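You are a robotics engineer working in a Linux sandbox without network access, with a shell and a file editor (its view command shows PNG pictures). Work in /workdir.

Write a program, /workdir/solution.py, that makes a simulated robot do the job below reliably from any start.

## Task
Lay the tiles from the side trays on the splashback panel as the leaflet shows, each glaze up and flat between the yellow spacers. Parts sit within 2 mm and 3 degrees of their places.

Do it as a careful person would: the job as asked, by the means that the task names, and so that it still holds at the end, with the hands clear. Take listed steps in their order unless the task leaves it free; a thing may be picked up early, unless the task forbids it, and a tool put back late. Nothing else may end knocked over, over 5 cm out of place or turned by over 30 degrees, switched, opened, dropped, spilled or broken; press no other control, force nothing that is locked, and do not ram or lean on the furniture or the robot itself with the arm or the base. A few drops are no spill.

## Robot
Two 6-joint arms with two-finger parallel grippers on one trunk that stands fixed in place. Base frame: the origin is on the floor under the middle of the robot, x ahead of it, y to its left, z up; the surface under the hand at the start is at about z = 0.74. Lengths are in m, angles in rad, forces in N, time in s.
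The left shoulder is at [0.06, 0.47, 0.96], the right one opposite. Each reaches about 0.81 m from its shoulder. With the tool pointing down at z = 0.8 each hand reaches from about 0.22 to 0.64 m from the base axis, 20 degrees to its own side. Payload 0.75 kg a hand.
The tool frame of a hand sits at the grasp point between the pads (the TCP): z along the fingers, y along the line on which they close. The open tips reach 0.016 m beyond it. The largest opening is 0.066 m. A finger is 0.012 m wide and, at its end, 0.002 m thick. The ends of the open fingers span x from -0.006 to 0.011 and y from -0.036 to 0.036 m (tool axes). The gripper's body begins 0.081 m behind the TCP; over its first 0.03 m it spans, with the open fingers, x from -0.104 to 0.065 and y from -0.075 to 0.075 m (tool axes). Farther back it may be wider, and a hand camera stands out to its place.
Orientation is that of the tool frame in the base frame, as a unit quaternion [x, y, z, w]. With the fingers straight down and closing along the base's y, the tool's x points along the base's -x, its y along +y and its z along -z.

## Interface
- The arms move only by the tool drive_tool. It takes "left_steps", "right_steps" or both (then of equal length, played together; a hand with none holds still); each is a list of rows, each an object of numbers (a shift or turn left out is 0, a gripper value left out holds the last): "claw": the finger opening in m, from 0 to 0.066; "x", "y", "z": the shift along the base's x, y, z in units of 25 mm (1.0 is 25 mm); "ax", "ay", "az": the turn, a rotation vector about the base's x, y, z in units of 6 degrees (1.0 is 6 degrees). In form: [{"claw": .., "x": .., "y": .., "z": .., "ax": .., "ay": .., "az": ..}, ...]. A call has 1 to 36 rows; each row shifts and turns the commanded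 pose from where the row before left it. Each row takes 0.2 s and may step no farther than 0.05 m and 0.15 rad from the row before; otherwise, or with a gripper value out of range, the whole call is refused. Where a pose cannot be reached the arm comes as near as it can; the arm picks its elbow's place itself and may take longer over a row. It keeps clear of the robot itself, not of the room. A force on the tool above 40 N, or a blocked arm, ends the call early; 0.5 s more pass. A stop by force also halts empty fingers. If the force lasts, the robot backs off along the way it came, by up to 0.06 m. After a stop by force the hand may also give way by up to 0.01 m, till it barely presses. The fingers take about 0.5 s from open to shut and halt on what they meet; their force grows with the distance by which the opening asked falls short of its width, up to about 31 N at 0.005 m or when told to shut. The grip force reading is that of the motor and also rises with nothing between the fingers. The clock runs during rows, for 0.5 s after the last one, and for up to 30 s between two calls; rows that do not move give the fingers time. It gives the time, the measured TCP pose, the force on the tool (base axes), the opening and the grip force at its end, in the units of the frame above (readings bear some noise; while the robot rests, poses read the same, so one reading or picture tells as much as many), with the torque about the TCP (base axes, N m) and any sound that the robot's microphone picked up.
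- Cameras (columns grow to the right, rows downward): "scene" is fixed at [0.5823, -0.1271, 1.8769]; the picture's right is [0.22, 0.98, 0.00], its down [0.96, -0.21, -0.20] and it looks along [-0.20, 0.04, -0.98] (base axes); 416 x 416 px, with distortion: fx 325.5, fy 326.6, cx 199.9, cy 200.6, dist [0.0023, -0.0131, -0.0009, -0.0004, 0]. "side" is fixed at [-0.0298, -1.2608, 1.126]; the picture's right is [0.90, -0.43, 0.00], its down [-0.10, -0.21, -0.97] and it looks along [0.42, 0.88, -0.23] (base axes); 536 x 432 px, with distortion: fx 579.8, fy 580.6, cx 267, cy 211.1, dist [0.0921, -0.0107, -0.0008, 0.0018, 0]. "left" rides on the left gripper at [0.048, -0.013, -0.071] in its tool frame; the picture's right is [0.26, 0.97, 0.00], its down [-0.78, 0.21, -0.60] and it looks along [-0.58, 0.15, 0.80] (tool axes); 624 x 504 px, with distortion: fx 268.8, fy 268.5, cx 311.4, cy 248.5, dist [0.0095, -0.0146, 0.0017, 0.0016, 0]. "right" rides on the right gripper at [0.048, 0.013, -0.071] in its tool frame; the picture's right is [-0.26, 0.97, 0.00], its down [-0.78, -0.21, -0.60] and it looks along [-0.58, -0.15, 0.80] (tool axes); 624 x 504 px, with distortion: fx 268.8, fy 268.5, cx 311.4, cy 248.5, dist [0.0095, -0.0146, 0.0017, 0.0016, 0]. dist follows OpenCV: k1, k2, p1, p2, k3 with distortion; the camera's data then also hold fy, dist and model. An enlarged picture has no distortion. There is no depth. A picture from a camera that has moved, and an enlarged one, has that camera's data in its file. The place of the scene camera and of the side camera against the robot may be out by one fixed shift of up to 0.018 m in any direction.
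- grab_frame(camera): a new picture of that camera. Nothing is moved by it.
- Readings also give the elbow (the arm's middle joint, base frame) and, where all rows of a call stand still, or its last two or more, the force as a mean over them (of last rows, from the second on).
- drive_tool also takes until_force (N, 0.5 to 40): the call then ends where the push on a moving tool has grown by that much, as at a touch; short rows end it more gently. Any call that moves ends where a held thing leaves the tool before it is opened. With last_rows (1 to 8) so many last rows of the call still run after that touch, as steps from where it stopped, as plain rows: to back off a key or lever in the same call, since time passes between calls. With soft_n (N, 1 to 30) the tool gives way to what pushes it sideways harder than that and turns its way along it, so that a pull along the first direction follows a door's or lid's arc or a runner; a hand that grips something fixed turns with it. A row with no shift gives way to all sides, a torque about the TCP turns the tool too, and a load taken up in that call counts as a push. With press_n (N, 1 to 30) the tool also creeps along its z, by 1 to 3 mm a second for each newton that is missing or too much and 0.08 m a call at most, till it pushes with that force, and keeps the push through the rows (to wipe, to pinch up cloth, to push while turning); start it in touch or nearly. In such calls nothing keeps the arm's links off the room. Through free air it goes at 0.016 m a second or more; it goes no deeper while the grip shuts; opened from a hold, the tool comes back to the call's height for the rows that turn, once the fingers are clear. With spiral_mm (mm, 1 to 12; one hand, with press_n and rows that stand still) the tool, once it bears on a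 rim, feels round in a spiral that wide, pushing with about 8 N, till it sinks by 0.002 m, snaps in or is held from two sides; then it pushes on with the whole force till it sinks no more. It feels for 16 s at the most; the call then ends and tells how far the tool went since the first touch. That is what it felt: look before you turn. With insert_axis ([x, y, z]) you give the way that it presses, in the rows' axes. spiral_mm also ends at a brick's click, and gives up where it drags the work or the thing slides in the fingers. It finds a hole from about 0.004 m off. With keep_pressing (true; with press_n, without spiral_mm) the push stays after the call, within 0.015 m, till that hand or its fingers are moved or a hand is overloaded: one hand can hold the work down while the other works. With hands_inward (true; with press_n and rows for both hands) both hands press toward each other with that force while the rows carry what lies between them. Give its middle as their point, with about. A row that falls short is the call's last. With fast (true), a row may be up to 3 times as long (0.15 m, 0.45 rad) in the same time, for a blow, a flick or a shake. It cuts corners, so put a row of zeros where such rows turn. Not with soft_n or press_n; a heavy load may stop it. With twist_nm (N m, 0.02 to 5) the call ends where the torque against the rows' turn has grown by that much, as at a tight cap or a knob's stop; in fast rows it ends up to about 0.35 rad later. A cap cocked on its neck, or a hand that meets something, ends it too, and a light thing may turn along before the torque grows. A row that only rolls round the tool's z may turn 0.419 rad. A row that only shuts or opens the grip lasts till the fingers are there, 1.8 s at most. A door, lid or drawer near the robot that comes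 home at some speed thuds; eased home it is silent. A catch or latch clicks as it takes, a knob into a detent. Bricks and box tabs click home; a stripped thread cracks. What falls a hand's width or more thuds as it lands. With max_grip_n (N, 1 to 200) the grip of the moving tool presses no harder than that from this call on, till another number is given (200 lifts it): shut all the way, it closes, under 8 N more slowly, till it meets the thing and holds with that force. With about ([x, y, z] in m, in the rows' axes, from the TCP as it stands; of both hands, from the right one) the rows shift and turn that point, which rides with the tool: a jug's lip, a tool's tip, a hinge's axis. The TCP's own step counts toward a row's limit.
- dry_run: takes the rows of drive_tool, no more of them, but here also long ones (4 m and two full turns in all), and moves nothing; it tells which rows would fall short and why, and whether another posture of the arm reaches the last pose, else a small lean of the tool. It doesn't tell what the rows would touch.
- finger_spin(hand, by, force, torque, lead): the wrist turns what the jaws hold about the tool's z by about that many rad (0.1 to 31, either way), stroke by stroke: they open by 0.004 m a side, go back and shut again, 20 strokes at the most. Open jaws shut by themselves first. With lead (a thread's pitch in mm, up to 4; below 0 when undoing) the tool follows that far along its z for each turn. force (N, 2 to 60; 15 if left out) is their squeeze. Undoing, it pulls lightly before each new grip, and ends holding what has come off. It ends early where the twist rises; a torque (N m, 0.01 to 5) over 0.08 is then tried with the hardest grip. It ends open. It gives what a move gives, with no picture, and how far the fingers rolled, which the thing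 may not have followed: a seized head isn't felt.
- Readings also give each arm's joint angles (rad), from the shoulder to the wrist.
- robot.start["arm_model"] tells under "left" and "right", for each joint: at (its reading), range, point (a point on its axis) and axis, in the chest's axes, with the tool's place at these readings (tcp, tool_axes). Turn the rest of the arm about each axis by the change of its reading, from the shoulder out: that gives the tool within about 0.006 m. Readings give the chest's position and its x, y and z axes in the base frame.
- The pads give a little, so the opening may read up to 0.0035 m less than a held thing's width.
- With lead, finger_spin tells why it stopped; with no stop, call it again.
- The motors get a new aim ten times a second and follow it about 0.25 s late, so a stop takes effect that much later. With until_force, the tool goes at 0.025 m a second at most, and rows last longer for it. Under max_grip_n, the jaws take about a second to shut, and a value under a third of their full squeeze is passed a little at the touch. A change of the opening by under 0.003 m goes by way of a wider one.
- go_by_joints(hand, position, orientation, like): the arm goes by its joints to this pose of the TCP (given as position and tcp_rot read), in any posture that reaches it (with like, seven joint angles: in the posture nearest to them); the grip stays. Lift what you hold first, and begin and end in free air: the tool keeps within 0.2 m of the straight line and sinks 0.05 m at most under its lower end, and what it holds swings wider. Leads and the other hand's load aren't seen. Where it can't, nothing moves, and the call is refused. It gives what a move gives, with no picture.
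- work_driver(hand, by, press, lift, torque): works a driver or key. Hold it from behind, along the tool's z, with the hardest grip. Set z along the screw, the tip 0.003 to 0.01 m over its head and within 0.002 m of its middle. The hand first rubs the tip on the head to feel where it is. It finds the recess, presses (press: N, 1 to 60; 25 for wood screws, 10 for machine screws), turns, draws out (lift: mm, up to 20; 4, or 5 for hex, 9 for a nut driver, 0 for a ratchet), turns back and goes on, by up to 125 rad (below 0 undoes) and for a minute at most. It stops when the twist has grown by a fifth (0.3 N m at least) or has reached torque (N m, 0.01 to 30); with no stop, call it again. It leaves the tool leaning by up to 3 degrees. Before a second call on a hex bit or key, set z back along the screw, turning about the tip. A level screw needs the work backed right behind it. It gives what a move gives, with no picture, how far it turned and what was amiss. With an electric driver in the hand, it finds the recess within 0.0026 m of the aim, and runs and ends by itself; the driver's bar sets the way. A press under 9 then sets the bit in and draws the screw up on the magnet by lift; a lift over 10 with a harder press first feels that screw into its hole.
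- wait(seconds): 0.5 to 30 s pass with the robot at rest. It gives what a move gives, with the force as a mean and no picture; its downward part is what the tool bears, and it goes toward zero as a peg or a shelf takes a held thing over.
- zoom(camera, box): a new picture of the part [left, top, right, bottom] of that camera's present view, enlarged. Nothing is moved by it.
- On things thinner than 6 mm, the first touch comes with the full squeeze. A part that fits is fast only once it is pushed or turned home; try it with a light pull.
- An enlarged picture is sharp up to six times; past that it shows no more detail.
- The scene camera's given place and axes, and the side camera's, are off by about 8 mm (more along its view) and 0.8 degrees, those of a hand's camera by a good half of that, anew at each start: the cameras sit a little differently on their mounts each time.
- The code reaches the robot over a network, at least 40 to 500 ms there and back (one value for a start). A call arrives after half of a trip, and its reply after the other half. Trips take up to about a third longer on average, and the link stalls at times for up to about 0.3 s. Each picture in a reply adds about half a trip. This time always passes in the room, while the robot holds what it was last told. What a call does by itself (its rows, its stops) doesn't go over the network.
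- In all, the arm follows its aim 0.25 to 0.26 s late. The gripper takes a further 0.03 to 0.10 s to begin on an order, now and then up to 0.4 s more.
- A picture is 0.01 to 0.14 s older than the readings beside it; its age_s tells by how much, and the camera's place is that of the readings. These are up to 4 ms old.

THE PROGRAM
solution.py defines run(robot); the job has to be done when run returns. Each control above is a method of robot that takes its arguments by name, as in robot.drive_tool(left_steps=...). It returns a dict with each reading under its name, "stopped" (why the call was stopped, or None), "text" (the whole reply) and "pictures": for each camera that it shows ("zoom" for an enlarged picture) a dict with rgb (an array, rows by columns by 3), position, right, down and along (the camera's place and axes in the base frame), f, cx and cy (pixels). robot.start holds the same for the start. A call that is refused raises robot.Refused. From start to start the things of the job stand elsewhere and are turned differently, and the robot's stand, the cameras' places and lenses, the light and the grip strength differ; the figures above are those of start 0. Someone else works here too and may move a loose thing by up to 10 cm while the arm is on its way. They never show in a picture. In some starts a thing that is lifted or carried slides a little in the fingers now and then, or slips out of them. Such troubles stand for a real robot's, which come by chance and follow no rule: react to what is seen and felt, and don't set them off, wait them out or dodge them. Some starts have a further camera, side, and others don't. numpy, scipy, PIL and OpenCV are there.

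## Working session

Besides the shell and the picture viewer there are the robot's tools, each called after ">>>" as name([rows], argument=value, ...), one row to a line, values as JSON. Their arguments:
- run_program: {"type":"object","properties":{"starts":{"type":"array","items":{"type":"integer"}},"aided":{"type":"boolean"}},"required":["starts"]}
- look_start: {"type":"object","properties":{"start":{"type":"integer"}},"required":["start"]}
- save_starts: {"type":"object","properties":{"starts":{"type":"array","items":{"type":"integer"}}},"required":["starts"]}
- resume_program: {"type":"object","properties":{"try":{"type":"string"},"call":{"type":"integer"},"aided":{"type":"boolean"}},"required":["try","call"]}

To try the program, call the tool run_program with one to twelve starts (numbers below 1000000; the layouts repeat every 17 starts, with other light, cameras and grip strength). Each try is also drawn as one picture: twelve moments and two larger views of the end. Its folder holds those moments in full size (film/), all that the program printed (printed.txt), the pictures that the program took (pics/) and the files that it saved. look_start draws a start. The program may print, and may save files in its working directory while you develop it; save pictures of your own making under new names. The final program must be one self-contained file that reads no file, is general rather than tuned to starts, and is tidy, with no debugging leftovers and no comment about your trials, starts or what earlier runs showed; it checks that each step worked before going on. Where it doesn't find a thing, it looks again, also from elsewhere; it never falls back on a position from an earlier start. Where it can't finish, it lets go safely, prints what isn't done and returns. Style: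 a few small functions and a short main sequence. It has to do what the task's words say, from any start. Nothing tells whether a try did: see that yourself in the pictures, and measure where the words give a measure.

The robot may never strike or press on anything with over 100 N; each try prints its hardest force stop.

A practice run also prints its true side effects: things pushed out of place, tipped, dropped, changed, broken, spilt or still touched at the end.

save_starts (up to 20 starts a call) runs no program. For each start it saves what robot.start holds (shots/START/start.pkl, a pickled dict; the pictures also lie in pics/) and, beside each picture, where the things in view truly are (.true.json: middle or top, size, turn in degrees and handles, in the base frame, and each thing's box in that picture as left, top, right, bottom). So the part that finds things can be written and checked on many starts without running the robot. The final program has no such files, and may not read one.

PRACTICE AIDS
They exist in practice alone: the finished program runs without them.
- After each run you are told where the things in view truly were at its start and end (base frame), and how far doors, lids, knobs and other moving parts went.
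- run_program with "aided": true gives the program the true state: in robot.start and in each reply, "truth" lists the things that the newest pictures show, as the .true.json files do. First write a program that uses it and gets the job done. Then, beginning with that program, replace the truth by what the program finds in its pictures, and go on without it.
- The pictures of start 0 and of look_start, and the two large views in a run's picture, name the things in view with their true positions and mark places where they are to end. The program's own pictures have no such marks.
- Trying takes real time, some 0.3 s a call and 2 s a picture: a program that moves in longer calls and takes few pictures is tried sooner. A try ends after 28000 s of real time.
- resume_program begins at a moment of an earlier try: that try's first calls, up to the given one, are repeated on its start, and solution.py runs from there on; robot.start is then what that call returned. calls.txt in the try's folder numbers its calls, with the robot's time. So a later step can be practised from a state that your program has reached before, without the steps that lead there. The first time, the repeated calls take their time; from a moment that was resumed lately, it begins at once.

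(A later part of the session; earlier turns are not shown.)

```bash
cd /workdir && cat src/d_tiles.py src/e_arm.py
```

```text
# ---------------------------------------------------------------- tiles

def ring(half, z):
    return np.array([[1, 1, 0], [-1, 1, 0], [-1, -1, 0], [1, -1, 0]]) * half + [0, 0, z]


BODY = np.r_[ring(HALF, 0), ring(HALF, THICK - BEVEL), ring(HALF - BEVEL, THICK)]
OVER = pose((0, 0, THICK), rot([np.pi, 0, 0]))
TOP_EDGE, FOOT_EDGE, GLAZE_EDGE = range(3)


def tile_outline(view, T, others=()):
    """Visible points on a tile's outline and on the lower border of its glaze, with normals, kinds and edge numbers."""
    hull = hull_of(view.px(T, BODY))
    pairs = np.c_[hull, np.roll(hull, -1)]
    segments = np.where((pairs.min(1) < 4)[:, None, None], np.minimum(BODY, [1, 1, THICK - GLAZE])[pairs], BODY[pairs])
    glaze, eye = ring(HALF, THICK - GLAZE), inv(T)[:3, 3]
    kinds = [FOOT_EDGE if pair.min() < 4 and eye[2] > 0 else TOP_EDGE for pair in pairs]
    for a, b in zip(np.roll(glaze, -1, 0), glaze):
        if eye @ ((a + b) * [1, 1, 0]) / (2 * HALF) > HALF + 0.06 * norm(eye):
            segments = np.r_[segments, [[a, b]]]
            kinds.append(GLAZE_EDGE)
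    X, k, n = edge_points(view, T, segments, 4.0)
    kind, uv = np.array(kinds)[k], view.px(T, X)
    away = np.where((kind == GLAZE_EDGE)[:, None], view.px(T, X - [0, 0, MM]) - uv, n)
    n = n * np.sign((away * n).sum(1))[:, None]
    keep = view.sees(uv) & ~behind_tiles(T, X, others, -0.3 * MM)
    keep &= (kind == TOP_EDGE) | (sample(view.spacer_mask, uv) == 0)
    return X[keep], n[keep], kind[keep], k[keep]


def tile_edges(view, T, others, reach):
    """Outline points, normals, offsets along them and how much each offset looks like that edge (0 to 1)."""
    X, n, kind, edge = tile_outline(view, T, others)
    if len(X) < 25:
        return None
    s, slope = slopes(view.tones, view.px(T, X), n, reach)
    order = np.arange(len(X))
    near = (edge[:, None] == edge) & (abs(order[:, None] - order) <= 3)
    slope = np.tensordot(near / near.sum(1, keepdims=True), slope, 1)
    strength = np.maximum(np.choose(kind[:, None], [norm(slope), -slope[..., 1], slope[..., 1]]), 0)
    return X, n, s, strength ** 1.5 / (strength ** 1.5 + 14 ** 1.5)


def search_tile(view, T, others, sigma, reach):
    """The pose near T on which most edges agree, out of many that are drawn through a few of them and then improved."""
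    edges = tile_edges(view, T, others, reach)
    if edges is None:
        return T
    X, n, s, strength = edges
    J, dice, points = jacobian(view, T, X, n) * sigma, np.random.default_rng(0), np.arange(len(X))
    strength = strength * ((strength >= np.roll(strength, 1, 1)) & (strength > np.roll(strength, -1, 1)))
    odds, moves = np.cumsum(strength ** 3 + 1e-9, 1), [np.zeros((1, 6))]
    for count in (2, 3, 4, 5, 6, 8):
        rows = dice.integers(len(X), size=(400, count))
        offsets = s[(odds[rows] < dice.random(rows.shape + (1,)) * odds[rows, -1:]).sum(2)]
        Jt = J[rows].transpose(0, 2, 1)
        moves.append(np.linalg.solve(Jt @ J[rows] + np.eye(6), Jt @ offsets[..., None])[..., 0])
    moves = np.concatenate(moves)
    for width, keep in ((8, 500), (6, 200), (4, 60), (3, 20), (2, 1)):
        steps = np.arange(-width, width + 1)
        windows = np.lib.stride_tricks.sliding_window_view(np.pad(strength, ((0, 0), (width, width))), len(steps), 1)
        windows = windows * (1 - 0.7 * (steps / width) ** 2)
        columns = np.clip(np.rint((moves @ J.T - s[0]) * 2).astype(int), 0, len(s) - 1)
        weights = windows.max(2)[points, columns]
        best = np.argsort(0.012 * (moves ** 2).sum(1) - weights.mean(1))[:keep]
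        offsets = (s + steps[windows.argmax(2)] / 2)[points, columns[best]]
        Jt = J.T * weights[best, None] ** 2 / width
        moves = np.linalg.solve(Jt @ J + np.eye(6), Jt @ offsets[..., None])[..., 0]
    return T @ untwist(moves[0] * sigma)


def fit_tile(view, T, others=(), sigma=spread(3, 2), reach=28, face_down=False):
    """Refines a tile's pose in the camera's frame; returns it and the share of its edges that were found."""
    if face_down:
        T, share = fit_tile(view, T @ OVER, [OVER @ other for other in others], sigma, reach)
        return T @ OVER, share
    prior, T = T, search_tile(view, T, others, sigma, reach)
    for reach in (4, 2.5, 2):
        edges = tile_edges(view, T, others, reach)
        if edges is None:
            return prior, 0.0
        X, n, s, strength = edges
        offset, weight = peaks(s, strength)
        goal = view.px(T, X) + offset[:, None] * n
        T, miss = align(view, T, X, n, goal, weight ** 2, reach / 2.5, prior, sigma)
    return T, ((abs(miss) < 1.2) & (weight > 0.25)).mean()


def border_shows(view, T):
    """Whether the border of the glaze is where the pose has it; unlike the outline, it shows on any background."""
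    edges, border = tile_edges(view, T, (), 2), tile_outline(view, T)[2] == GLAZE_EDGE
    if edges is None or not border.any():
        return False
    offset, weight = peaks(*edges[2:])
    return ((abs(offset) < 1.2) & (weight > 0.25))[border].mean() > 0.7


def square_scores(image, known, step):
    """For a picture from above: how well each pixel fits as the middle of a tile's top, and at which turn."""
    size, half = len(image), HALF / step
    smooth = cv2.GaussianBlur(image, (0, 0), 0.8)
    gx, gy = cv2.Sobel(smooth, -1, 1, 0), cv2.Sobel(smooth, -1, 0, 1)
    level = 12 + 0.25 * cv2.blur(smooth.max(2), (5, 5))
    length, middle = int(1.7 * half) | 1, ((size - 1) / 2,) * 2
    best, turns = np.zeros((2, size, size), np.float32)
    for degrees in range(0, 90, 3):
        c, s = np.cos(degrees * DEG), np.sin(degrees * DEG)
        across = [np.abs(g).max(2) / 4 for g in (float(c) * gx + float(s) * gy, float(c) * gy - float(s) * gx)]
        turn = cv2.getRotationMatrix2D(middle, degrees, 1)
        seen = cv2.warpAffine(known, turn, (size, size))
        sides, insides = [], []
        for axis, box in enumerate([(1, length), (length, 1)]):
            edge = np.maximum(across[axis] - 2 * across[1 - axis], 0)
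            edge = cv2.warpAffine(edge / (edge + 0.4 * level), turn, (size, size)) * seen
            line = (cv2.blur(edge, box) + 0.02) / (cv2.blur(seen, box) + 0.1)
            sides += [np.roll(line, sign * round(half), 1 - axis) for sign in (-1, 1)]
            insides.append(cv2.blur(edge, (length - 4, length - 4)))
        score = np.prod(sides, 0) ** 0.25 - 1.5 * np.maximum(*insides)
        score = cv2.warpAffine(score, turn, (size, size), flags=cv2.WARP_INVERSE_MAP | cv2.INTER_LINEAR)
        turns[score > best] = degrees * DEG
        best = np.maximum(best, score)
    return best, turns


def find_squares(view, T, radius, least=0.3, step=MM):
    """Poses of the level tiles that lie within the radius of a place T, in that place's frame, the clearest first."""
    count = round((radius + 1.5 * HALF) / step)
    y, x = np.mgrid[-count:count + 1, -count:count + 1] * step
    X = np.stack([x, y, np.full_like(x, THICK)], -1)
    uv = view.px(T, X)
    known = cv2.erode((view.sees(uv) & (apply(T, X)[..., 2] > 0.02)).astype(np.float32), np.ones((3, 3)))
    score, turns = square_scores(sample(view.rgb, uv), known, step)
    score[np.hypot(x, y) > radius] = 0
    found = []
    while score.max() > least:
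        at = np.unravel_index(score.argmax(), score.shape)
        found.append((flat(x[at], y[at], 0, turns[at]), score[at]))
        score[np.hypot(x - x[at], y - y[at]) < 1.6 * HALF] = 0
    return found


def hunt_tile(view, guess, others, tilts, face_down):
    """The tile near a level guess that fits best, trying these tilts; returns its pose and the share of edges found."""
    slants = {(0, 0)} | {(tilt * x, tilt * y) for tilt in tilts for x, y in ((1, 0), (-1, 0), (0, 1), (0, -1))}
    tries = []
    for slant, z in itertools.product(np.array(sorted(slants)), (-5 * MM, 5 * MM) if tilts else (-7 * MM, 0, 7 * MM)):
        plane = guess @ pose((0, 0, z + HALF * np.sin(norm(slant))), rot([*slant, 0]))
        tries += [(score, plane @ flat(*T[:3, 3], (yaw_of(T) + np.pi / 4) % (np.pi / 2) - np.pi / 4))
                  for T, score in find_squares(view, plane, 0.03, 0.15, 1.5 * MM)[:1]]
    starts = [guess] + [T for _, T in sorted(tries, key=lambda t: -t[0])[:6]]
    sigma = spread(4, 5 if tilts else 3)
    fitted = [fit_tile(view, T, [inv(T) @ other for other in others], sigma, 18, face_down) for T in starts]
    return max(fitted, key=lambda f: f[1] - 0.05 * norm(f[0][:3, 3] - guess[:3, 3]) / 0.02)


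def glaze_of(view, T):
    """The median colour of what shows of a tile's top."""
    grid = np.linspace(-0.8, 0.8, 9) * HALF
    uv = view.px(T, [[x, y, THICK] for x in grid for y in grid])
    seen = view.sees(uv)
    return np.median(sample(view.rgb, uv[seen] if seen.any() else uv), 0) + 1


# ---------------------------------------------------------------- the arms

SHOULDER = np.array([0.06, 0.47, 0.96])
UPPER_ARM, FOREARM, HAND = 0.3059, 0.300, 0.1997
# Joints: waist, upper arm from the vertical, elbow's bend, forearm's roll, wrist's bend, tool's roll.
LOWEST = np.array([-1.7, -0.9, 0.15, -1.7, 0.3, -2.9])
HIGHEST = np.array([1.7, 1.408, 2.6, 1.7, 2.15, 2.9])
SLACK, BACK_OFF = np.array([[1.5, 19, 3, 3, 3, 3], [4, 21, 9, 9, 9, 9]]) * 1e-3
SAG = np.array([0, 0.024, 0, 0, 0, 0])
CLOSE_VIEW, FINGER_VIEW = [104, 0, 520, 336], [156, 90, 468, 342]


class Trouble(Exception):
    """A step did not work out."""


class ForceStop(Trouble):
    """The arm stopped on its force reading, which the joints' friction alone can raise that far."""


def tool_turn(yaw, lean):
    """Fingers down, closing across the direction yaw and leaning out along it."""
    return rot([0, 0, yaw]) @ rot([0, np.pi - lean, 0])


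def finger_lines(width):
    """The outlines of both fingers as the hand's camera sees them, in the tool frame."""
    line = np.array([[12.3, 19.3, -24], [4.3, 1.5, 16], [4.3, 0, 16], [-5.7, 0, 16], [-23.1, 4.8, -34]]) * MM
    line[:, 1] += width / 2 + 0.1 * MM
    return line[::-1], line * [1, -1, 1]


def fit_fingers(views, widths, T):
    """The tool's pose in the camera's frame, from pictures of the fingers, and the share of edges found."""
    def outline(view, width):
        lines = [np.stack([line[:-1], line[1:]], 1) for line in finger_lines(width)]
        X, _, n = edge_points(view, T, lines, 4.0)
        return X[X[:, 2] > -5 * MM], n[X[:, 2] > -5 * MM]

    steps = np.arange(-18, 18.1, 1.5) * MM
    shifts, score = np.array(list(itertools.product(steps, repeat=3))), 0
    for view, width in zip(views, widths):
        X, n = (part[::3] for part in outline(view, width))
        light = np.minimum(cv2.GaussianBlur(view.rgb[..., 1], (0, 0), 2), np.percentile(view.rgb[..., 1], 50))
        uv = view.px(T, X + shifts[:, None])
        score = score + (sample(light, uv + 5 * n) - sample(light, uv - 5 * n)).mean(1)
    T = prior = T @ pose(shifts[score.argmax()])
    for reach in (12, 6, 3, 2):
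        parts = []
        for view, width in zip(views, widths):
            X, n = outline(view, width)
            uv = view.px(T, X)
            offset, height = peaks(*slopes(view.rgb[..., 1], uv, n, reach))
            parts.append((X, n, uv + offset[:, None] * n, np.clip((height - 8) / 25, 0, 1) * view.sees(uv)))
        X, n, goal, weight = (np.concatenate(part) for part in zip(*parts))
        T, miss = align(views[0], T, X, n, goal, weight, max(reach / 2.5, 0.8), prior, spread(5, 1))
    return T, ((abs(miss) < 1) & (weight > 0.1)).mean()


class Arm:
    """One arm. Its joints come to rest short of their aims, and its camera tells where they really put the tool."""

    def __init__(self, robot, name):
        self.robot, self.name, self.side = robot, name, 1 if name == "left" else -1
        self.shoulder = SHOULDER * [1, self.side, 1]
        self.reading = robot.start
        self.mount = inv(self.read_pose()) @ View(robot.start["pictures"][name]).T
        self.aim, self.way, self.pressed, self.parked = self.q - SAG / 2, np.ones(6), 0.0, False
        self.errors, self.bearings, self.fixes, self.recent = np.zeros(9), [], [], []
        self.tile, self.held, self.least_bend = None, None, 0.0

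    def read_pose(self):
        turn = Rotation.from_quat(self.reading[self.name + "_tcp_rot"]).as_matrix()
        return pose(self.reading[self.name + "_position"], turn)

    @property
    def q(self):
        return self.inverse(self.read_pose())

    @property
    def width(self):
        return self.reading[self.name + "_width"]

    def forward(self, q):
        """The tool's pose at these joint angles, and how it moves with each of them."""
        R, p, joints = np.eye(3), self.shoulder, []
        for angle, axis, length in zip(q, (2, 1, 1, 2, 1, 2), (0, UPPER_ARM, FOREARM, 0, HAND, 0)):
            joints.append((R[:, axis], p))
            R = R @ rot(np.eye(3)[axis] * angle)
            p = p + R[:, 2] * length
        axes, points = np.array(joints).transpose(1, 0, 2)
        return pose(p, R), np.c_[np.cross(axes, p - points), axes].T

    def inverse(self, T):
        """Joint angles for a pose; out of reach, those of the arm stretched toward it."""
        x, y, z = T[:3, 3] - HAND * T[:3, 2] - self.shoulder
        cosine = (x * x + y * y + z * z - UPPER_ARM ** 2 - FOREARM ** 2) / (2 * UPPER_ARM * FOREARM)
        waist, bend = np.arctan2(y, x), np.arccos(np.clip(cosine, -1, 1))
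        upper = np.arctan2(np.hypot(x, y), z) - np.arctan2(FOREARM * np.sin(bend), UPPER_ARM + FOREARM * np.cos(bend))
        M = (rot([0, 0, waist]) @ rot([0, upper + bend, 0])).T @ T[:3, :3]
        return np.array([waist, upper, bend, np.arctan2(M[1, 2], M[0, 2]), np.arccos(np.clip(M[2, 2], -1, 1)),
                         np.arctan2(M[2, 1], -M[2, 0])])

    def solve(self, T):
        """The joint angles that will be read when the tool really is at T."""
        return self.inverse(pose(-self.errors[6:]) @ T) - self.errors[:6]

    def true_pose(self):
        return pose(self.errors[6:]) @ self.forward(self.q + self.errors[:6])[0]

    def room(self, T):
        """How far the joints stay from their limits at T; below 0 if it is out of reach."""
        q = self.solve(T)
        return min((q - LOWEST).min(), (HIGHEST - q).min())

    def tune(self, around):
        """Fits joint offsets and a shift to the places where the tool was seen, above all those near these angles."""
        sigma = np.r_[0.02, 0.03, 0.03, 0.05, 0.05, 0.05, np.ones(3) * 10 * MM]
        for _ in range(3):
            H, g = np.diag(1 / sigma ** 2), -self.errors / sigma ** 2
            for i, (q, seen) in enumerate(self.recent + self.fixes):
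                T, J = self.forward(q + self.errors[:6])
                J = np.c_[J, np.eye(6, 3)]
                miss = np.r_[seen[:3, 3] - T[:3, 3] - self.errors[6:], rvec(seen[:3, :3] @ T[:3, :3].T)]
                w = 1 / (spread(5, 1.5) * ((0.04 if i < len(self.recent) else 0.5) + norm(q - around))) ** 2
                H, g = H + (J.T * w) @ J, g + J.T @ (w * miss)
            self.errors = self.errors + np.linalg.solve(H, g)

    def learn(self, thing, seen):
        """Takes in that a thing of known pose shows at the pose 'seen' in the camera's frame."""
        self.recent.append((self.q, thing @ inv(seen) @ inv(self.mount)))
        self.tune(self.q)

    def forget(self):
        """Drops all that was learnt since the first bearings."""
        self.fixes, self.recent = list(self.bearings), []
        self.tune(self.q)

    def drive(self, aims, claw=None, **options):
        """Moves through these joint angles, one row or more for each."""
        rows, last, self.parked = [], self.forward(self.aim)[0], False
        for aim in np.clip(aims, LOWEST - 0.1, HIGHEST + 0.008):
            T = self.forward(aim)[0]
            step = np.r_[(T[:3, 3] - last[:3, 3]) / 0.025, rvec(T[:3, :3] @ last[:3, :3].T) / (6 * DEG)]
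            count = int(max(norm(step[:3]) / 1.9, norm(step[3:]) / 1.4)) + 1
            row = dict(zip(("x", "y", "z", "ax", "ay", "az"), (step / count).tolist()))
            rows += [row if claw is None else dict(row, claw=float(claw))] * count
            last, self.aim = T, aim
        for first in range(0, len(rows), 36):
            self.reading = self.robot.drive_tool(**{self.name + "_steps": rows[first:first + 36]}, **options)
            why = self.reading["stopped"]
            if why:
                self.aim = self.q - SAG / 2
                if "force" not in why:
                    raise Trouble(why)
                self.least_bend = max(self.least_bend, min(self.q[2] + 0.12, 0.85))
                raise ForceStop(why)

    def park(self):
        """Goes up and aside, out of the way of the other arm and of the scene camera."""
        if not self.parked:
            self.lift(np.clip(0.83 - self.true_pose()[2, 3], 0.01, 0.09))
            self.travel(pose((0.22, 0.74 * self.side, 1.0), tool_turn(45 * DEG * self.side, 0)))
            self.parked = True

    def holds(self):
        return 0.043 < self.width < 0.0495 and self.reading[self.name + "_gripper_force"] > 8

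    def route(self, start, goal):
        """Poses from start to goal, the wrist on a straight line and the tool no lower than that between its ends."""
        turn = rvec(goal[:3, :3] @ start[:3, :3].T)
        a, b = (apply(T, [0, 0, -HAND]) for T in (start, goal))
        count = int(max(norm(goal[:3, 3] - start[:3, 3]) / 0.035, norm(b - a) / 0.035, norm(turn) / 0.12)) + 1
        path = []
        for t in np.linspace(0, 1, count + 1)[1:]:
            T = pose(a + t * (b - a), rot(t * turn) @ start[:3, :3]) @ pose((0, 0, HAND))
            T[2, 3] = start[2, 3] + t * (goal[2, 3] - start[2, 3])
            path.append(T)
        return path

    def aim_at(self, q, way):
        """What to ask for so that the joints, moving that way, come to rest at q."""
        return q - SAG + way * SLACK

    def absorb(self, q, in_air):
        """Allows from now on for half of what the arm rests off q; near the work, for no more than a light push."""
        aim, wanted, seen = self.forward(self.aim)[0], self.forward(q)[0], self.read_pose()
        shift = (seen - wanted)[:3, 3] / 2
        if not in_air:
            shift[2] = min(shift[2], 4 * MM - self.pressed)
        self.pressed = 0.0 if in_air else self.pressed + shift[2]
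        self.aim = self.inverse(pose(aim[:3, 3] + shift, rot(rvec(seen[:3, :3] @ wanted[:3, :3].T) / 2) @ aim[:3, :3]))

    def descend(self, goal, rise, lead=(), claw=None):
        """Comes down to the goal, each joint taking up its slack from the same side each time; returns the miss."""
        q, above = self.solve(goal), self.solve(raised(goal, rise))
        self.way = np.where(abs(q - above) > 0.08 * rise, np.sign(q - above), self.way)
        back = self.aim_at(above, 0) - self.way * BACK_OFF
        down = [self.aim_at(above + t * (q - above), self.way) for t in (0, 0.5, 1, 1, 1)]
        if not lead:
            back = np.where((above - self.q) * self.way > 0, down[0], back)
        self.drive([*lead, back, back, (back + down[0]) / 2, *down], claw)
        LAGS.append((self.name, len(lead), q, self.way, self.aim, self.q, rise, self.width, self.reading[self.name + "_force"]))  #DBG
        self.absorb(q, in_air=len(lead) > 0)
        return (self.true_pose() - goal)[:3, 3]

    def settle(self, goal, tries=1, rise=7 * MM):
        """Comes down to the goal, and does so again while the joints stick short of it or slide past it."""
        for _ in range(tries):
            try:
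                miss = self.descend(goal, rise)
            except ForceStop:
                say("FORCE STOP", self.reading["stopped"], self.q)  #DBG
                miss = self.descend(goal, rise)
            if abs(miss).max() < 1.3 * MM:
                return

    def travel(self, goal, claw=None):
        """Goes across to a pose above the work."""
        hub = pose((0.42, 0.32 * self.side, 0.9), tool_turn(0, 0))
        above = raised(goal, 5 * MM)
        path = self.route(self.true_pose(), above)
        if min(map(self.room, path[:-1] or path)) < -0.03:
            path = self.route(self.true_pose(), hub) + self.route(hub, above)
        start = [self.solve(T) for T in path]
        for fix in self.recent[-1:]:
            self.fixes = [old for old in self.fixes if norm(old[0] - fix[0]) > 0.2] + [fix]
        self.recent = []
        self.tune(self.solve(goal))
        change = self.solve(above) - start[-1]
        lead = [self.aim_at(q + change * (i + 1) / len(start), -np.eye(6)[1]) for i, q in enumerate(start)]
        self.descend(goal, 5 * MM, lead, claw)

    def lift(self, height):
        """Goes straight up."""
        path = [self.solve(raised(self.true_pose(), z)) for z in (0, min(height, 8 * MM), min(height, 20 * MM), height)]
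        way = np.where(abs(path[-1] - path[0]) > 0.08 * height, np.sign(path[-1] - path[0]), self.way)
        self.drive([self.aim_at(q, way) for q in path])

    def grip(self, claw, **options):
        self.drive([self.aim] * 2, claw, **options)

    def look(self, box=CLOSE_VIEW):
        """A picture of the hand's camera, with the fingers masked and the camera where it is believed to be."""
        reply = self.robot.zoom(camera=self.name, box=box) if box else self.robot.grab_frame(camera=self.name)
        view = View(reply["pictures"]["zoom" if box else self.name], gain_of(self.robot, self.name))
        view.T = self.true_pose() @ self.mount
        for line in finger_lines(self.width):
            uv = view.px(inv(self.mount), line)
            uv[[0, -1]] += 4 * (uv[[0, -1]] - uv[[1, -2]])
            cv2.fillPoly(view.hidden, [uv.round().astype(np.int32)], 1)
        view.hidden = cv2.dilate(view.hidden, np.ones((9, 9)))
        return view

    def calibrate(self):
        """Finds how the camera sits on the hand from the outlines of the fingers; tells whether that worked."""
        views, widths = [], []
        for claw in (0.03, 0.06):
            self.drive([self.aim] * 4, claw)
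            views.append(self.look(FINGER_VIEW))
            views[-1].hidden[:] = 0
            widths.append(self.width)
        T, share = fit_fingers(views, widths, inv(self.mount))
        if share > 0.7:
            self.mount = inv(T)
        return share > 0.7
```

```bash
cd /workdir && cat src/f_site.py src/g_plan.py
```

```text
# ---------------------------------------------------------------- the site

FROM_AFAR, FROM_NEAR, IN_HAND = range(3)
BARE = "bare"


def in_square(T, X, margin=0.0):
    return abs(apply(inv(T), X)[..., :2]).max(-1) < HALF + margin


def apart(a, b):
    return norm(a[:2, 3] - b[:2, 3])


def colour_from_afar(glaze, neutral):
    """What a tile seems to be from the colour of its top over that of the table; neutral is white's blue over red."""
    blueness = glaze[2] / glaze[0] / neutral
    return BARE if blueness < 0.88 else "blue" if blueness > 1.2 else "white" if glaze.mean() > 1.35 else "black"


class Tile:
    """A tile not yet laid. One that is stray has left its place in the tray, and is examined before it is gripped."""

    def __init__(self, place, colour, stray=False):
        self.place, self.shown, self.colour, self.known = place, place, colour, FROM_AFAR
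        self.stray, self.examined, self.failed = stray, False, []

    @property
    def face_down(self):
        return self.colour == BARE


class Site:
    """What is known of the panel and the tiles."""

    def __init__(self, robot):
        self.robot, self.panel, self.loose, self.shown = robot, None, [], {}
        self.laid = {(r, c) for r in range(5) for c in range(8) if r > 2 or c > 5}
        self.colours, self.fresh, self.patience = {}, False, 30

    def laid_poses(self):
        return [cell_pose(cell) for cell in self.laid]

    def obstacles(self, but=None):
        return [self.panel @ T for T in self.laid_poses()] + [t.place for t in self.loose if t is not but]

    def over_panel(self, X, margin=0.0):
        middle = np.array([2.5, 4]) * PITCH
        return (abs(apply(inv(self.panel), X)[..., :2] - middle) < middle + 0.015 + margin).all(-1)

    def overview(self, middle, radius):
        """An enlarged picture of the scene camera around a point."""
        whole = View(self.robot.start["pictures"]["scene"])
        half = min(whole.f[0] * radius / apply(inv(whole.T), middle)[2], whole.size.min() / 2)
        uv = np.clip(whole.px(inv(whole.T), middle), half, whole.size - half)
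        box = [int(a) for a in np.r_[uv - half, uv + half]]
        return View(self.robot.zoom(camera="scene", box=box)["pictures"]["zoom"], gain_of(self.robot, "scene"))

    def locate_panel(self):
        windows = (0.52, -0.03, 0.27), (0.5, -0.06, 0.21), (0.52, 0, 0.36), (0.5, 0.1, 0.25), (0.5, -0.2, 0.25)
        for x, y, radius in windows:
            self.panel = find_panel(self.overview([x, y, BED_Z], radius))
            if self.panel is not None:
                return
        raise Trouble("the panel was not found")

    def squares(self, view, middle, radius):
        """Score, place and relative colour of the tiles that a picture shows around a point of the table."""
        found, base, table = [], inv(view.T), np.median(view.rgb.reshape(-1, 3), 0).mean()
        for place, score in find_squares(view, base @ middle, radius, step=1.5 * MM):
            place = middle @ place
            above = view.on_plane(base, view.px(base @ place, [[0, 0, THICK]]), BED_Z + THICK)[0]
            if self.over_panel(above):
                place[:3, 3] = above - [0, 0, THICK]
            if view.sees(view.px(base @ place, ring(HALF, THICK))).all():
                found.append((score, place, glaze_of(view, base @ place) / table))
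        rec("survey", view, found=list(found))  #DBG
        return found

    def all_tiles(self):
        """The tiles that the scene camera shows on the panel and around it, laid or not."""
        middle, found, tiles = apply(self.panel, [2 * PITCH, 4 * PITCH, 0]), [], []
        for x, y, radius in ((*middle[:2], 0.29), (0.54, middle[1] - 0.43, 0.31), (0.5, middle[1] + 0.41, 0.27)):
            found += self.squares(self.overview([x, y, TRAY_Z], radius), flat(x, y, TRAY_Z), radius)
        neutral = np.median([glaze[2] / glaze[0] for *_, glaze in found] or 1)
        for score, place, glaze in sorted(found, key=lambda f: -f[0]):
            if all(apart(place, tile.place) > 0.03 for tile in tiles):
                tiles.append(Tile(place, colour_from_afar(glaze, neutral)))
                tiles[-1].glaze, tiles[-1].score = glaze, score  #DBG
        return tiles

    def cell_under(self, place):
        """The cell that a tile seems to fill, if any."""
        T = inv(self.panel) @ place
        cell = tuple(int(i) for i in T[:2, 3] // PITCH)
        square = abs(np.sin(2 * yaw_of(T))) < 0.15 and apart(T, cell_pose(cell)) < 6 * MM
        return cell if square and 0 <= cell[0] < 5 and 0 <= cell[1] < 8 else None

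    def survey(self):
        """Lists the loose tiles anew, keeping what was learnt of those that have not moved."""
        tiles, before, first = self.all_tiles(), self.loose, not self.shown
        self.shown = {self.cell_under(t.place): t.colour for t in tiles}
        self.loose = [t for t in tiles if self.cell_under(t.place) not in self.laid]
        moved = []
        for tile in [] if first else self.loose:
            old = next((old for old in before if apart(tile.place, old.shown) < 8 * MM), None)
            tile.stray = old is None or old.stray or abs(np.sin(2 * yaw_of(inv(old.shown) @ tile.place))) > 0.25
            if old is None:
                moved.append(tile)
            else:
                tile.colour, tile.known, tile.failed = old.colour, old.known, old.failed
                before.remove(old)
        if len(moved) == len(before) == 1 and not (moved[0].face_down or before[0].face_down):
            moved[0].colour, moved[0].known = before[0].colour, min(before[0].known, FROM_NEAR)
        self.fresh = True
        say("survey", len(self.loose), " ".join("%s%s(%.2f %.2f %.2f)" % (t.colour[:3], "*%.3f,%.3f" % tuple(t.place[:2, 3]) * int(t.stray), t.score, t.glaze.mean(), t.glaze[2] / t.glaze[0]) for t in self.loose if first or t.stray), "unshown", [c for c in self.laid if c not in self.shown])  #DBG

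    def open_cells(self):
        return [cell for cell in self.colours if cell not in self.laid]

    def enter(self, tile, cell):
        self.loose.remove(tile)
        self.laid.add(cell)

    def tiles_for(self, colour):
        """The loose tiles of a colour or, failing those, the ones whose colour is hidden or may have been mistaken."""
        needed, found = [self.colours[cell] for cell in self.open_cells()], [t.colour for t in self.loose]
        doubtful = [t for t in self.loose if t.known < IN_HAND and found.count(t.colour) > needed.count(t.colour)]
        return ([t for t in self.loose if t.colour == colour] or [t for t in self.loose if t.face_down]
                or [t for t in doubtful if t.known == FROM_AFAR] or doubtful)

    def free_spot(self, but=None, gap=0.058, across=(0, -0.04, 0.04, -0.08, 0.08)):
        """A place on the table in front of the panel, clear of the loose tiles."""
        spots = [flat(apply(self.panel, [0, 4 * PITCH, 0])[0] - gap, y, TABLE_Z) for y in across]
        return max(spots, key=lambda T: min([0.075] + [apart(T, t.place) for t in self.loose if t is not but]))

    def turning_pose(self, tile, side):
        """A tile just above a free spot, tipped so far past upright that it will fall onto its other face."""
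        spot = self.free_spot(tile, 0.125, side * np.array([0.05, 0.09, 0]))
        return spot @ flat(0, 0, 0.055, side * 66 * DEG) @ pose(R=rot([0, 108 * DEG, 0]))


# ---------------------------------------------------------------- planning

GRIP_DEPTH, CARRY_Z = 5 * MM, BED_Z + 28 * MM
GRIPPER_BODY = [[x, k * half, -0.081] for x, half in ((0.065, 0.075), (-0.104, 0.03)) for k in (-1, 0, 1)]


def grip_pose(lean, back):
    """The tool in a tile's frame: the fingertips just below its top, and back from its middle by so much."""
    R = tool_turn(0, lean)
    lowest, pinch = R @ [4.3 * MM, 0, TIP_Z], R @ [(-0.7 + 5 * min(1, lean / (25 * DEG))) * MM, 0, TIP_Z]
    return pose((-back - pinch[0], 0, THICK - GRIP_DEPTH - lowest[2]), R)


def grip_depth(grip):
    return THICK - apply(grip, [[4.3 * MM, 0, TIP_Z], [-5.7 * MM, 0, TIP_Z]])[:, 2].min()


# Each grip with what it costs: the more the tool leans and the farther back it holds, the farther the tile reaches.
GRIPS = [(abs(lean - 18) / 10 + (max(lean - 36, 0) / 8) ** 2 + abs(back) / 6, grip_pose(lean * DEG, back * MM))
         for lean in (0, 8, 14, 18, 22, 26, 30, 34, 38, 42, 45, 48) for back in (0, 7, 13, -13)]
GRIPS.sort(key=lambda grip: grip[0])


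def hover_over(place, grip):
    return raised(place @ grip @ pose((0, 0, -0.025)), 0.025)


def carry_rise(place):
    """How far a tile has to rise to clear the panel."""
    return max(CARRY_Z - apply(place, ring(HALF, 0))[:, 2].min(), 0.02)


def tipped(place, roll):
    """A tile tipped sideways about its lower edge, which brings the wrist nearer to the shoulder."""
    edge = pose((0, -np.sign(roll) * HALF, 0))
    return place @ edge @ pose(R=rot([roll, 0, 0])) @ inv(edge)


def fits(site, arm, T, spare=0.0):
    """Whether the arm reaches a pose near the work and so much beyond it, with the gripper's body clear of the work."""
    out = (T[:3, 3] - arm.shoulder) * [1, 1, 0]
    if min(arm.room(pose(spare * out / norm(out)) @ T), arm.room(raised(T, 0.04))) < 0:
        return False
    body = apply(T, GRIPPER_BODY)
    return (body[:, 2] > np.where(site.over_panel(body), BED_Z, TRAY_Z) + THICK + 4 * MM).all()


def least_roll(site, arm, goal, grip, most, spare=0.0):
    """The least that a tile has to be tipped at the goal for the arm to reach it, or None."""
    rolls = -arm.side * np.arange(0, most + DEG, 2 * DEG)
    return next((roll for roll in rolls if fits(site, arm, tipped(goal, roll) @ grip, spare)), None)


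def crowding(site, tile, place, grip):
    """How far the panel or other tiles reach into the room that the fingers need beside a tile, in mm."""
    x, beside = apply(grip, [0, 0, TIP_Z])[0], np.arange(1, 13)
    X = apply(place, [[[x + dx * MM, side * (HALF + d * MM), THICK - GRIP_DEPTH]
                       for dx in (-9, 0, 9) for side in (-1, 1)] for d in beside])
    blocked = site.over_panel(X) & (X[..., 2] < BED_Z)
    for other in site.obstacles(tile):
        if apart(other, place) < 0.09:
            blocked |= in_square(other, X) & (apply(inv(other), X)[..., 2] < THICK - MM)
    return (13 - beside[blocked.any(1)]).max(initial=0)


def strain(arm, T):
    """What a pose costs for a nearly straight elbow, which makes the arm inexact and its force reading high."""
    bend = arm.solve(T)[2]
    return 15 * max(0.72 - bend, 0) + 40 * max(arm.least_bend - bend, 0)


def pick_cost(site, arm, tile, place, grip):
    """What it costs to grip a tile from this side; a side from which that has failed costs more."""
    yaw = yaw_of(place)
    if abs(yaw) > 2.3 or not fits(site, arm, place @ grip, 9 * MM) or arm.room(hover_over(place, grip)) <= 0:
        return np.inf
    cost = strain(arm, place @ grip) + 0.4 * abs(yaw) + 1.5 * crowding(site, tile, place, grip) + 10 * abs(place[2, 1])
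    return cost + 8 * sum(abs(np.cos(yaw - failed)) > 0.7 for failed in tile.failed)


def best_move(site, arm, tile, goal):
    """The cheapest way for one arm to take a tile to the goal: cost, the tile's pose as gripped, and the grip."""
    best = np.inf, None, None
    for cost, grip in GRIPS:
        roll = least_roll(site, arm, raised(goal, 3 * MM), grip, 6 * DEG, 9 * MM) if cost < best[0] else None
        if roll is None:
            continue
        end = raised(tipped(goal, roll) @ grip, carry_rise(goal))
        cost += abs(roll) / (2 * DEG) + strain(arm, tipped(goal, roll) @ grip)
        for quarter in range(4):
            place = tile.place @ flat(0, 0, 0, quarter * np.pi / 2)
            total, start = cost + pick_cost(site, arm, tile, place, grip), raised(place @ grip, carry_rise(place))
            if total < best[0] and min(map(arm.room, arm.route(start, end))) > 0:
                best = total, place, grip
    return best


def next_move(site, arms, cell, colour):
    """Chooses arm, tile and grip, and tells whether the tile can go straight on or has to be set down on the way."""
    goal, spot, options = site.panel @ cell_pose(cell), site.free_spot(), []
    onward = min(best_move(site, arm, Tile(spot, colour), goal)[0] for arm in arms)
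    in_the_way = [t for t in site.loose if site.over_panel(t.place[:3, 3], 0.01)]
    wanted = site.tiles_for(colour)
    blockers = [t for t in in_the_way if in_square(goal, t.place[:3, 3], 0.03)]
    for tile in blockers or [t for t in in_the_way if len(t.failed) < 5] or wanted:
        urge = 12 * tile.stray + 6 * min(norm(tile.place[:2, 3] - arm.shoulder[:2]) for arm in arms)
        moves = []
        if tile in wanted or tile.face_down:
            moves += [(arm, site.turning_pose(tile, arm.side) if tile.face_down else goal, 0) for arm in arms]
        if apart(tile.place, spot) > 0.1 or tile.known < IN_HAND or tile.failed or tile in in_the_way:
            moves += [(arm, spot, min(onward, 20) + 5) for arm in arms]
        for arm, target, extra in moves:
            cost, place, grip = best_move(site, arm, tile, target)
            options.append((cost + extra - urge, arm, tile, place, grip, target is not spot))
    cost, *move = min(options, key=lambda option: option[0], default=[np.inf])
    if cost == np.inf:
        raise Trouble("no %s tile can be brought to its place" % colour)
    return move
```

```bash
cd /workdir && cat src/h_job.py
```

```text
# ---------------------------------------------------------------- handling

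OPEN, LOOSE, SHUT = 0.058, 0.0508, 0.040
BISCUIT = np.array([1, 0.94, 0.74])
# How far a tile may be expected off its pose: in a firm grip, sliding in the grip, and between the spacers.
FIRM = np.array([0.15 * MM] * 3 + [0.2 * DEG] * 3)
SLIDING = np.array([4 * MM, 0.2 * MM, 3 * MM, 0.6 * DEG, 6 * DEG, 0.4 * DEG])
SEATED = np.array([0.7 * MM] * 3 + [0.4 * DEG, 0.4 * DEG, 0.6 * DEG])


def corner_misses(place, T):
    """How far the lower corners of a tile at T lie from those of a tile at the place, in the place's axes."""
    return apply(inv(place) @ T, ring(HALF, 0)) - ring(HALF, 0)


def sight_panel(site, arm, view, near, others=()):
    """Finds the spacers and joints around a point of the panel, corrects the arm by them and returns the panel seen."""
    guess, laid = inv(view.T) @ site.panel, site.laid_poses()
    fitted = fit_panel(view, guess, laid, others, near)
    if fitted[1] < 0.85:
        starts = [guess @ pose((x, y, 0)) for x, y in itertools.product((0, -6 * MM, 6 * MM), repeat=2)]
        starts.append(match_spacers(view, guess, laid + list(others), near, 0.02))
        fitted = max((fit_panel(view, start, laid, others, near) for start in starts), key=lambda f: f[1])
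    T, share = fitted
    view.note = "panel %.2f %s" % (share, getattr(view, "shares", 0))  #DBG
    if share < 0.65:
        rec("nopanel", view, PT=T, guess=inv(view.T) @ site.panel, tiles=laid + list(others), near=near); say(view.note)  #DBG
        raise Trouble("the spacers were not seen")
    arm.learn(site.panel, T)
    return T


def side_colour(view, T):
    """A tile's colour from the near rim of its glaze, where no lamp is mirrored, against the biscuit below it."""
    side = np.linspace([-HALF, -0.6 * HALF, 0], [-HALF, 0.6 * HALF, 0], 30)
    rim, body = (np.median(sample(view.rgb, view.px(T, side + [0, 0, z * MM])), 0) + 1 for z in (8.1, 4.5))
    top = glaze_of(view, T)
    view.note2 = rim.round(), body.round(), top.round()  #DBG
    if top[2] / top[0] < min(0.85, 1.13 * body[2] / body[0]):
        return BARE
    red, green, blue = rim / body * BISCUIT
    return "blue" if blue - (red + green) / 2 > 0.22 else "white" if green > 1.03 else "black"


def examine(site, arm, tile, place, grip):
    """Looks how a stray tile lies; one that has come to lie in a cell of its colour counts as laid."""
    arm.travel(raised(hover_over(place, grip), 0.01), OPEN)
    view = arm.look(None)
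    others = [inv(view.T) @ T for T in site.obstacles(tile) if apart(T, place) > 0.04]
    T, share = hunt_tile(view, inv(view.T) @ place, others, (12 * DEG, 26 * DEG, 42 * DEG), tile.face_down)
    rec("examine", view, T0=inv(view.T) @ place, T=T, colour=tile.colour); say(" examine %.2f" % share, twist(inv(place) @ view.T @ T) * U6)  #DBG
    if share < 0.7:
        tile.failed.append(yaw_of(place))
        raise Trouble("a stray tile was not made out")
    if site.over_panel(place[:3, 3]):
        near = apply(inv(site.panel), place[:3, 3])
        view.T = site.panel @ inv(sight_panel(site, arm, view, near, [inv(site.panel) @ view.T @ T]))
    tile.place, tile.examined = view.T @ T, True
    say("  on panel", twist(inv(site.panel) @ tile.place) * U6)  #DBG
    cell = site.cell_under(tile.shown)
    if cell in site.open_cells() and tile.colour == site.colours[cell]:
        from_the_front = raised(site.panel @ cell_pose(cell) @ grip, 0.03)
        if arm.room(from_the_front) > 0:
            arm.travel(from_the_front)
        if is_seated(site, arm, cell):
            site.enter(tile, cell)


def spot_tile(site, arm, tile, place):
    """Finds the tile from above it, and corrects the arm by it."""
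    view = arm.look(None)
    guess = inv(view.T) @ place
    T, share = hunt_tile(view, guess, (), (), tile.face_down)
    off, unknown = twist(inv(guess) @ T), min(norm(q - arm.q) for q, _ in arm.fixes)
    rec("spot", view, T0=guess, T=T, colour=0); say(" spot %.2f" % share, off * U6, "%.2f" % unknown)  #DBG
    moved = norm(off[:2]) > (10 + 15 * unknown) * MM and not site.fresh
    if share < 0.7 or moved or norm(off[3:]) > 10 * DEG:
        raise Trouble("a tile is not where it was")
    arm.learn(place, T)
    site.fresh = False


def sight_tile(site, arm, tile, place):
    """Finds the tile between the fingers and corrects the arm by it; returns the picture and the tile's pose in it."""
    view = arm.look()
    neighbours = [inv(place) @ T for T in site.obstacles(tile) if 0.04 < apart(T, place) < 0.1]
    T, share = fit_tile(view, inv(view.T) @ place, neighbours, spread(2, 1.2), 18, tile.face_down)
    rec("pick", view, T0=inv(view.T) @ place, T=T, colour=tile.colour); say(" pick %.2f" % share, twist(inv(view.T @ T) @ place) * U6, side_colour(view, T), *view.note2, arm.reading[arm.name + "_force"])  #DBG
    if share < 0.65:
        raise Trouble("a tile was lost from sight")
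    arm.learn(place, T)
    return view, T


def approach(site, arm, tile, place, grip):
    """Brings the open fingers just above a tile; tells whether its colour has only now been seen from near."""
    arm.travel(hover_over(place, grip), OPEN)
    spot_tile(site, arm, tile, place)
    arm.settle(raised(place @ grip, 0.011))
    view, T = sight_tile(site, arm, tile, place)
    if tile.known > FROM_AFAR:
        return False
    tile.colour, tile.known = side_colour(view, T), FROM_NEAR
    return True


def pick(site, arm, tile, place, grip):
    """Grips the tile under the fingers by the top of two sides, and lifts it."""
    for leeway in (1.5 * MM, 2 * MM, 2.5 * MM):
        arm.settle(place @ grip, 4)
        reached = inv(arm.mount @ sight_tile(site, arm, tile, place)[1])
        if apart(reached, grip) < 2.5 * MM and abs(reached[2, 3] - grip[2, 3]) < leeway:
            break
    else:
        raise Trouble("the fingers did not get down beside a tile")
    taken = twist(inv(grip) @ reached) * [1, 0, 1, 0, 1, 0]
    arm.tile, arm.held = tile, inv(grip @ untwist(taken) @ arm.mount)
    arm.grip(SHUT)
    if not arm.holds():
        arm.grip(OPEN)
        raise Trouble("the fingers did not close on a tile")
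    arm.lift(carry_rise(place))
    view = arm.look()
    arm.held = held_tile(arm, view, FIRM * [2, 3, 2, 3, 2, 3])
    tile.colour, tile.known, tile.failed = side_colour(view, arm.held), IN_HAND, []


def held_tile(arm, view, sigma=FIRM):
    """The pose of the held tile in the camera's frame: as before, unless the picture shows that it slid."""
    if not arm.holds():
        raise Trouble("a tile slipped out of the fingers")
    T, share = fit_tile(view, arm.held, (), sigma, 6, arm.tile.face_down)
    slid, better = fit_tile(view, arm.held, (), SLIDING, 45, arm.tile.face_down) if share < 0.9 else (T, 0)
    in_place = border_shows(view, T @ OVER if arm.tile.face_down else T)
    if better > max(share + 0.15, 0.9 if in_place else 0):
        T, share = slid, better
    rec("held", view, T0=arm.held, T=T, colour=0); say("  held %.2f %.2f" % (share, better), twist(inv(arm.held) @ T) * U6, "depth %.1f" % (grip_depth(inv(arm.mount @ T)) * 1e3), arm.width)  #DBG
    if share < 0.4 and not in_place:
        raise Trouble("the held tile was not seen")
    return T


def set_down(site, arm):
    """Leaves the held tile on the table."""
    tile, spot = arm.tile, site.free_spot(arm.tile)
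    goal = spot @ inv(arm.mount @ arm.held)
    arm.travel(raised(goal, carry_rise(spot)))
    arm.settle(raised(goal, -2 * MM), rise=0.015)
    arm.grip(OPEN)
    tile.place = tile.shown = spot
    tile.stray = tile.examined = True
    arm.lift(0.05)


def turn_over(site, arm):
    """Lets the held tile tip over onto the table, and looks where it has come to lie."""
    goal = site.turning_pose(arm.tile, arm.side) @ inv(arm.mount @ arm.held)
    arm.lift(0.025)
    arm.travel(raised(goal, 0.04))
    arm.settle(goal, rise=0.015)
    rec("turn", arm.look(None)); say(" turn", twist(inv(goal) @ arm.true_pose()) * U6, arm.q, arm.reading[arm.name + "_force"])  #DBG
    arm.grip(OPEN)
    site.loose.remove(arm.tile)
    arm.lift(0.05)
    arm.park()
    site.survey()


def is_seated(site, arm, cell):
    """Looks whether a tile lies flat in the cell: its edges have to fit that about as well as any tilted pose."""
    view, C = arm.look(), cell_pose(cell)
    panel = sight_panel(site, arm, view, C[:3, 3], [C])
    neighbours = [inv(C) @ T for T in site.laid_poses()]
    T, share = fit_tile(view, panel @ C, neighbours, SEATED, 10)
    tilted_share = fit_tile(view, panel @ C, neighbours, spread(3, 4))[1]
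    rec("laid", view, T=panel, H=T, colour=0, cell=cell, laid=site.laid_poses()); say(" laid %.2f %.2f" % (share, tilted_share), view.note, twist(inv(panel @ C) @ T) * U6, side_colour(view, T))  #DBG
    return share > max(0.7, tilted_share - 0.15) and abs(corner_misses(panel @ C, T)).max() < 1.6 * MM


def sight_held(site, arm, cell, place):
    """How far the held tile's lower corners are seen to be beside and above a place over the cell."""
    view = arm.look()
    now = held_tile(arm, view)
    if norm(twist(inv(arm.held) @ now) / FIRM) > 4:
        arm.held = now
    panel = sight_panel(site, arm, view, cell_pose(cell)[:3, 3], [inv(site.panel) @ view.T @ now])
    misses = corner_misses(panel @ place, now) @ place[:3, :3].T
    LOG.pop(); rec("lay", view, T=panel, H=now, colour=0, cell=cell, laid=site.laid_poses()); say(" lay z %.1f roll %.0f" % (place[2, 3] * 1e3, place[2, 1] / DEG), view.note, twist(inv(panel @ place) @ now) * U6, "aside %.2f above %.1f" % (abs(misses[:, :2]).max() * 1e3, misses[:, 2].max() * 1e3), arm.reading[arm.name + "_force"], "%.3f" % arm.q[1])  #DBG
    return abs(misses[:, :2]).max(), misses[:, 2].max()


def lower_into(site, arm, cell):
    """Lowers the held tile step by step, till it is seen to be between the spacers."""
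    C, roll = cell_pose(cell), 0.0
    for step in range(12):
        grip = inv(arm.mount @ arm.held)
        low = max(grip_depth(grip) - 1.8 * MM, 2.5 * MM)
        needed = least_roll(site, arm, raised(site.panel @ C, low), grip, 12 * DEG, 4 * MM if step < 3 else 0)
        if needed is None or low > 6 * MM:
            raise Trouble("a tile cannot be laid as it is held")
        roll = max(roll, needed, key=abs)
        place = tipped(raised(C, (CARRY_Z - BED_Z, 0.012, low)[min(step, 2)]), roll)
        if step == 0:
            arm.travel(site.panel @ place @ grip)
        else:
            arm.settle(site.panel @ place @ grip, min(step, 2))
        aside, above = sight_held(site, arm, cell, place)
        if step > 1 and (aside < 0.8 * MM and above < 3 * MM or aside < 1.1 * MM and low + above < 4.2 * MM):
            return
    raise Trouble("a tile did not go between the spacers")


def lay(site, arm, cell):
    lower_into(site, arm, cell)
    arm.grip(LOOSE)
    arm.lift(0.025)
    if not is_seated(site, arm, cell):
        raise Trouble("a tile does not lie flat")
    site.enter(arm.tile, cell)


# ---------------------------------------------------------------- the job

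def check_camera(site, arm):
    """Finds how the hand's camera sits, with the bare table behind the fingers."""
    front = site.free_spot()[0, 3]
    for dx, y, z in ((-0.08, 0.1, 0.83), (-0.06, 0.16, 0.86), (-0.1, 0.02, 0.82)):
        arm.travel(pose((max(front + dx, 0.27), y * arm.side, z), tool_turn(0, 0)))
        if arm.calibrate():
            return
    raise Trouble("the fingers of the %s hand were not seen" % arm.name)


def take_bearings(site, arm):
    """Finds where the hand really is by the whole pattern of the spacers, while no new tile covers them."""
    for row, column, height in ((0, 3 + arm.side, 0.10), (-1, 3 + 2 * arm.side, 0.08), (1, 3 + arm.side, 0.09)):
        arm.travel(site.panel @ cell_pose((row, column)) @ pose((0, 0, height), tool_turn(0, 28 * DEG)))
        view, near = arm.look(None), cell_pose((1, column))[:3, 3]
        view.T = site.panel @ inv(match_spacers(view, inv(view.T) @ site.panel, site.laid_poses(), near, 0.061))
        try:
            sight_panel(site, arm, view, near)
        except Trouble:
            continue
        say("first fix", arm.name, view.note, arm.errors * 1e3)  #DBG
        arm.bearings = list(arm.recent)
        return arm.park()
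    raise Trouble("the %s hand's camera did not find the panel" % arm.name)


def search_closely(site, arm, colour):
    """Looks over the table with the hand's camera for a tile that the scene camera does not show."""
    for x, y in ((0.42, 0.48), (0.54, 0.48), (0.66, 0.48), (0.66, 0.31), (0.53, 0.31), (0.4, 0.3), (0.35, 0.1)):
        middle = flat(x, y * arm.side, TRAY_Z)
        arm.travel(middle @ pose((-0.1, 0, 0.17), tool_turn(0, 22 * DEG)), OPEN)
        for _, place, _ in site.squares(arm.look(None), middle, 0.15):
            say("  close", twist(place)[:2] * 1e3, "%.0f" % min(apart(place, other) * 1e3 for other in site.obstacles()))  #DBG
            if all(apart(place, other) > 0.045 for other in site.obstacles()):
                site.loose.append(Tile(place, colour, stray=True))
    arm.park()


def leaflet(site):
    """The cells and their colours in the leaflet's order (white row, band, white row), each row from the middle out."""
    blue_first = site.shown.get((1, 6)) == "blue" != site.shown.get((1, 7))
    band = ["blue", "black"] if blue_first else ["black", "blue"]
    columns = sorted(range(6), key=lambda column: abs((site.panel @ cell_pose((2, column)))[1, 3]))
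    return {(row, column): band[column % 2] if row == 1 else "white" for row in (2, 1, 0) for column in columns}


def bring_tile(site, arms, cell):
    """One move toward filling a cell."""
    arm, tile, place, grip, direct = next_move(site, arms, cell, site.colours[cell])
    wanted = BARE if tile.face_down else site.colours[cell]
    say("MOVE", cell, wanted, arm.name, "direct" if direct else "stage", twist(place)[[0, 1, 5]] * [1e3, 1e3, 57.3], "lean %.0f back %.0f" % (np.arccos(-grip[2, 2]) / DEG, apply(grip, [0.004, 0, TIP_Z])[0] * -1e3), "t", max(a.reading["clock"] for a in arms))  #DBG
    for other in arms:
        if other is not arm:
            other.park()
    if tile.stray and not tile.examined:
        return examine(site, arm, tile, place, grip)
    tile.failed.append(yaw_of(place))
    if approach(site, arm, tile, place, grip) and tile.colour != wanted and not site.over_panel(place[:3, 3], 0.01):
        tile.failed = []
        return arm.lift(0.03)
    pick(site, arm, tile, place, grip)
    if not direct or tile.colour != wanted:
        set_down(site, arm)
    elif tile.face_down:
        turn_over(site, arm)
    else:
        lay(site, arm, cell)


def clear_hands(site, arms):
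    """Empties the hands and takes them out of the way."""
    for arm, _ in itertools.product(arms, range(3)):
        with contextlib.suppress(Trouble):
            if arm.holds():
                arm.lift(0.025)
                set_down(site, arm)
            arm.park()


def look_again(site, arms, colour):
    """Finds the tiles anew: with the scene camera and, if that shows none for this colour, with those of the hands."""
    clear_hands(site, arms)
    site.survey()
    for arm in () if site.tiles_for(colour) else arms:
        with contextlib.suppress(Trouble):
            search_closely(site, arm, colour)


def fill(site, arms, cell):
    """Brings a tile into the cell, trying again where a step fails."""
    failures = 0
    for _ in range(16):
        if cell in site.laid or failures > 6:
            return
        try:
            bring_tile(site, arms, cell)
        except Trouble as trouble:  #DBG
            say("TROUBLE", trouble, max(a.reading["clock"] for a in arms)); print(cell, str(trouble)[:50]); dump()  #DBG
#REL        except Trouble:
            failures, site.patience = failures + 1, site.patience - 1
            if site.patience < 0:
                raise
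            look_again(site, arms, site.colours[cell])
            for arm in arms if failures % 3 == 0 else ():
                arm.forget()


def lay_all(site, arms):
    """Fills the cells in their order, and goes over them again while the scene camera shows an open one."""
    for _ in range(3):
        for cell in site.open_cells():
            fill(site, arms, cell)
        clear_hands(site, arms)
        site.survey()
        if site.loose:
            site.laid -= set(site.colours) - set(site.shown)
        if not site.open_cells():
            return


def run(robot):
    site, arms = Site(robot), [Arm(robot, "right"), Arm(robot, "left")]
    try:
        clear_hands(site, arms)
        site.locate_panel()
        say("panel", twist(site.panel) * U6)  #DBG
        for arm in arms:
            check_camera(site, arm)
            take_bearings(site, arm)
        site.survey()
        site.colours = leaflet(site)
        lay_all(site, arms)
    except (Trouble, robot.Refused) as trouble:
        clear_hands(site, arms)
        print("Not done: %d tiles are not laid, as %s." % (40 - len(site.laid), trouble))
    for cell in site.open_cells():
        print("Not done: the %s tile of row %d, column %d." % (site.colours[cell], *cell))
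    print("laid", len(site.laid) - 22); rec("end", site.overview(apply(site.panel, [.08, .16, 0]), .2)); dump()  #DBG
```

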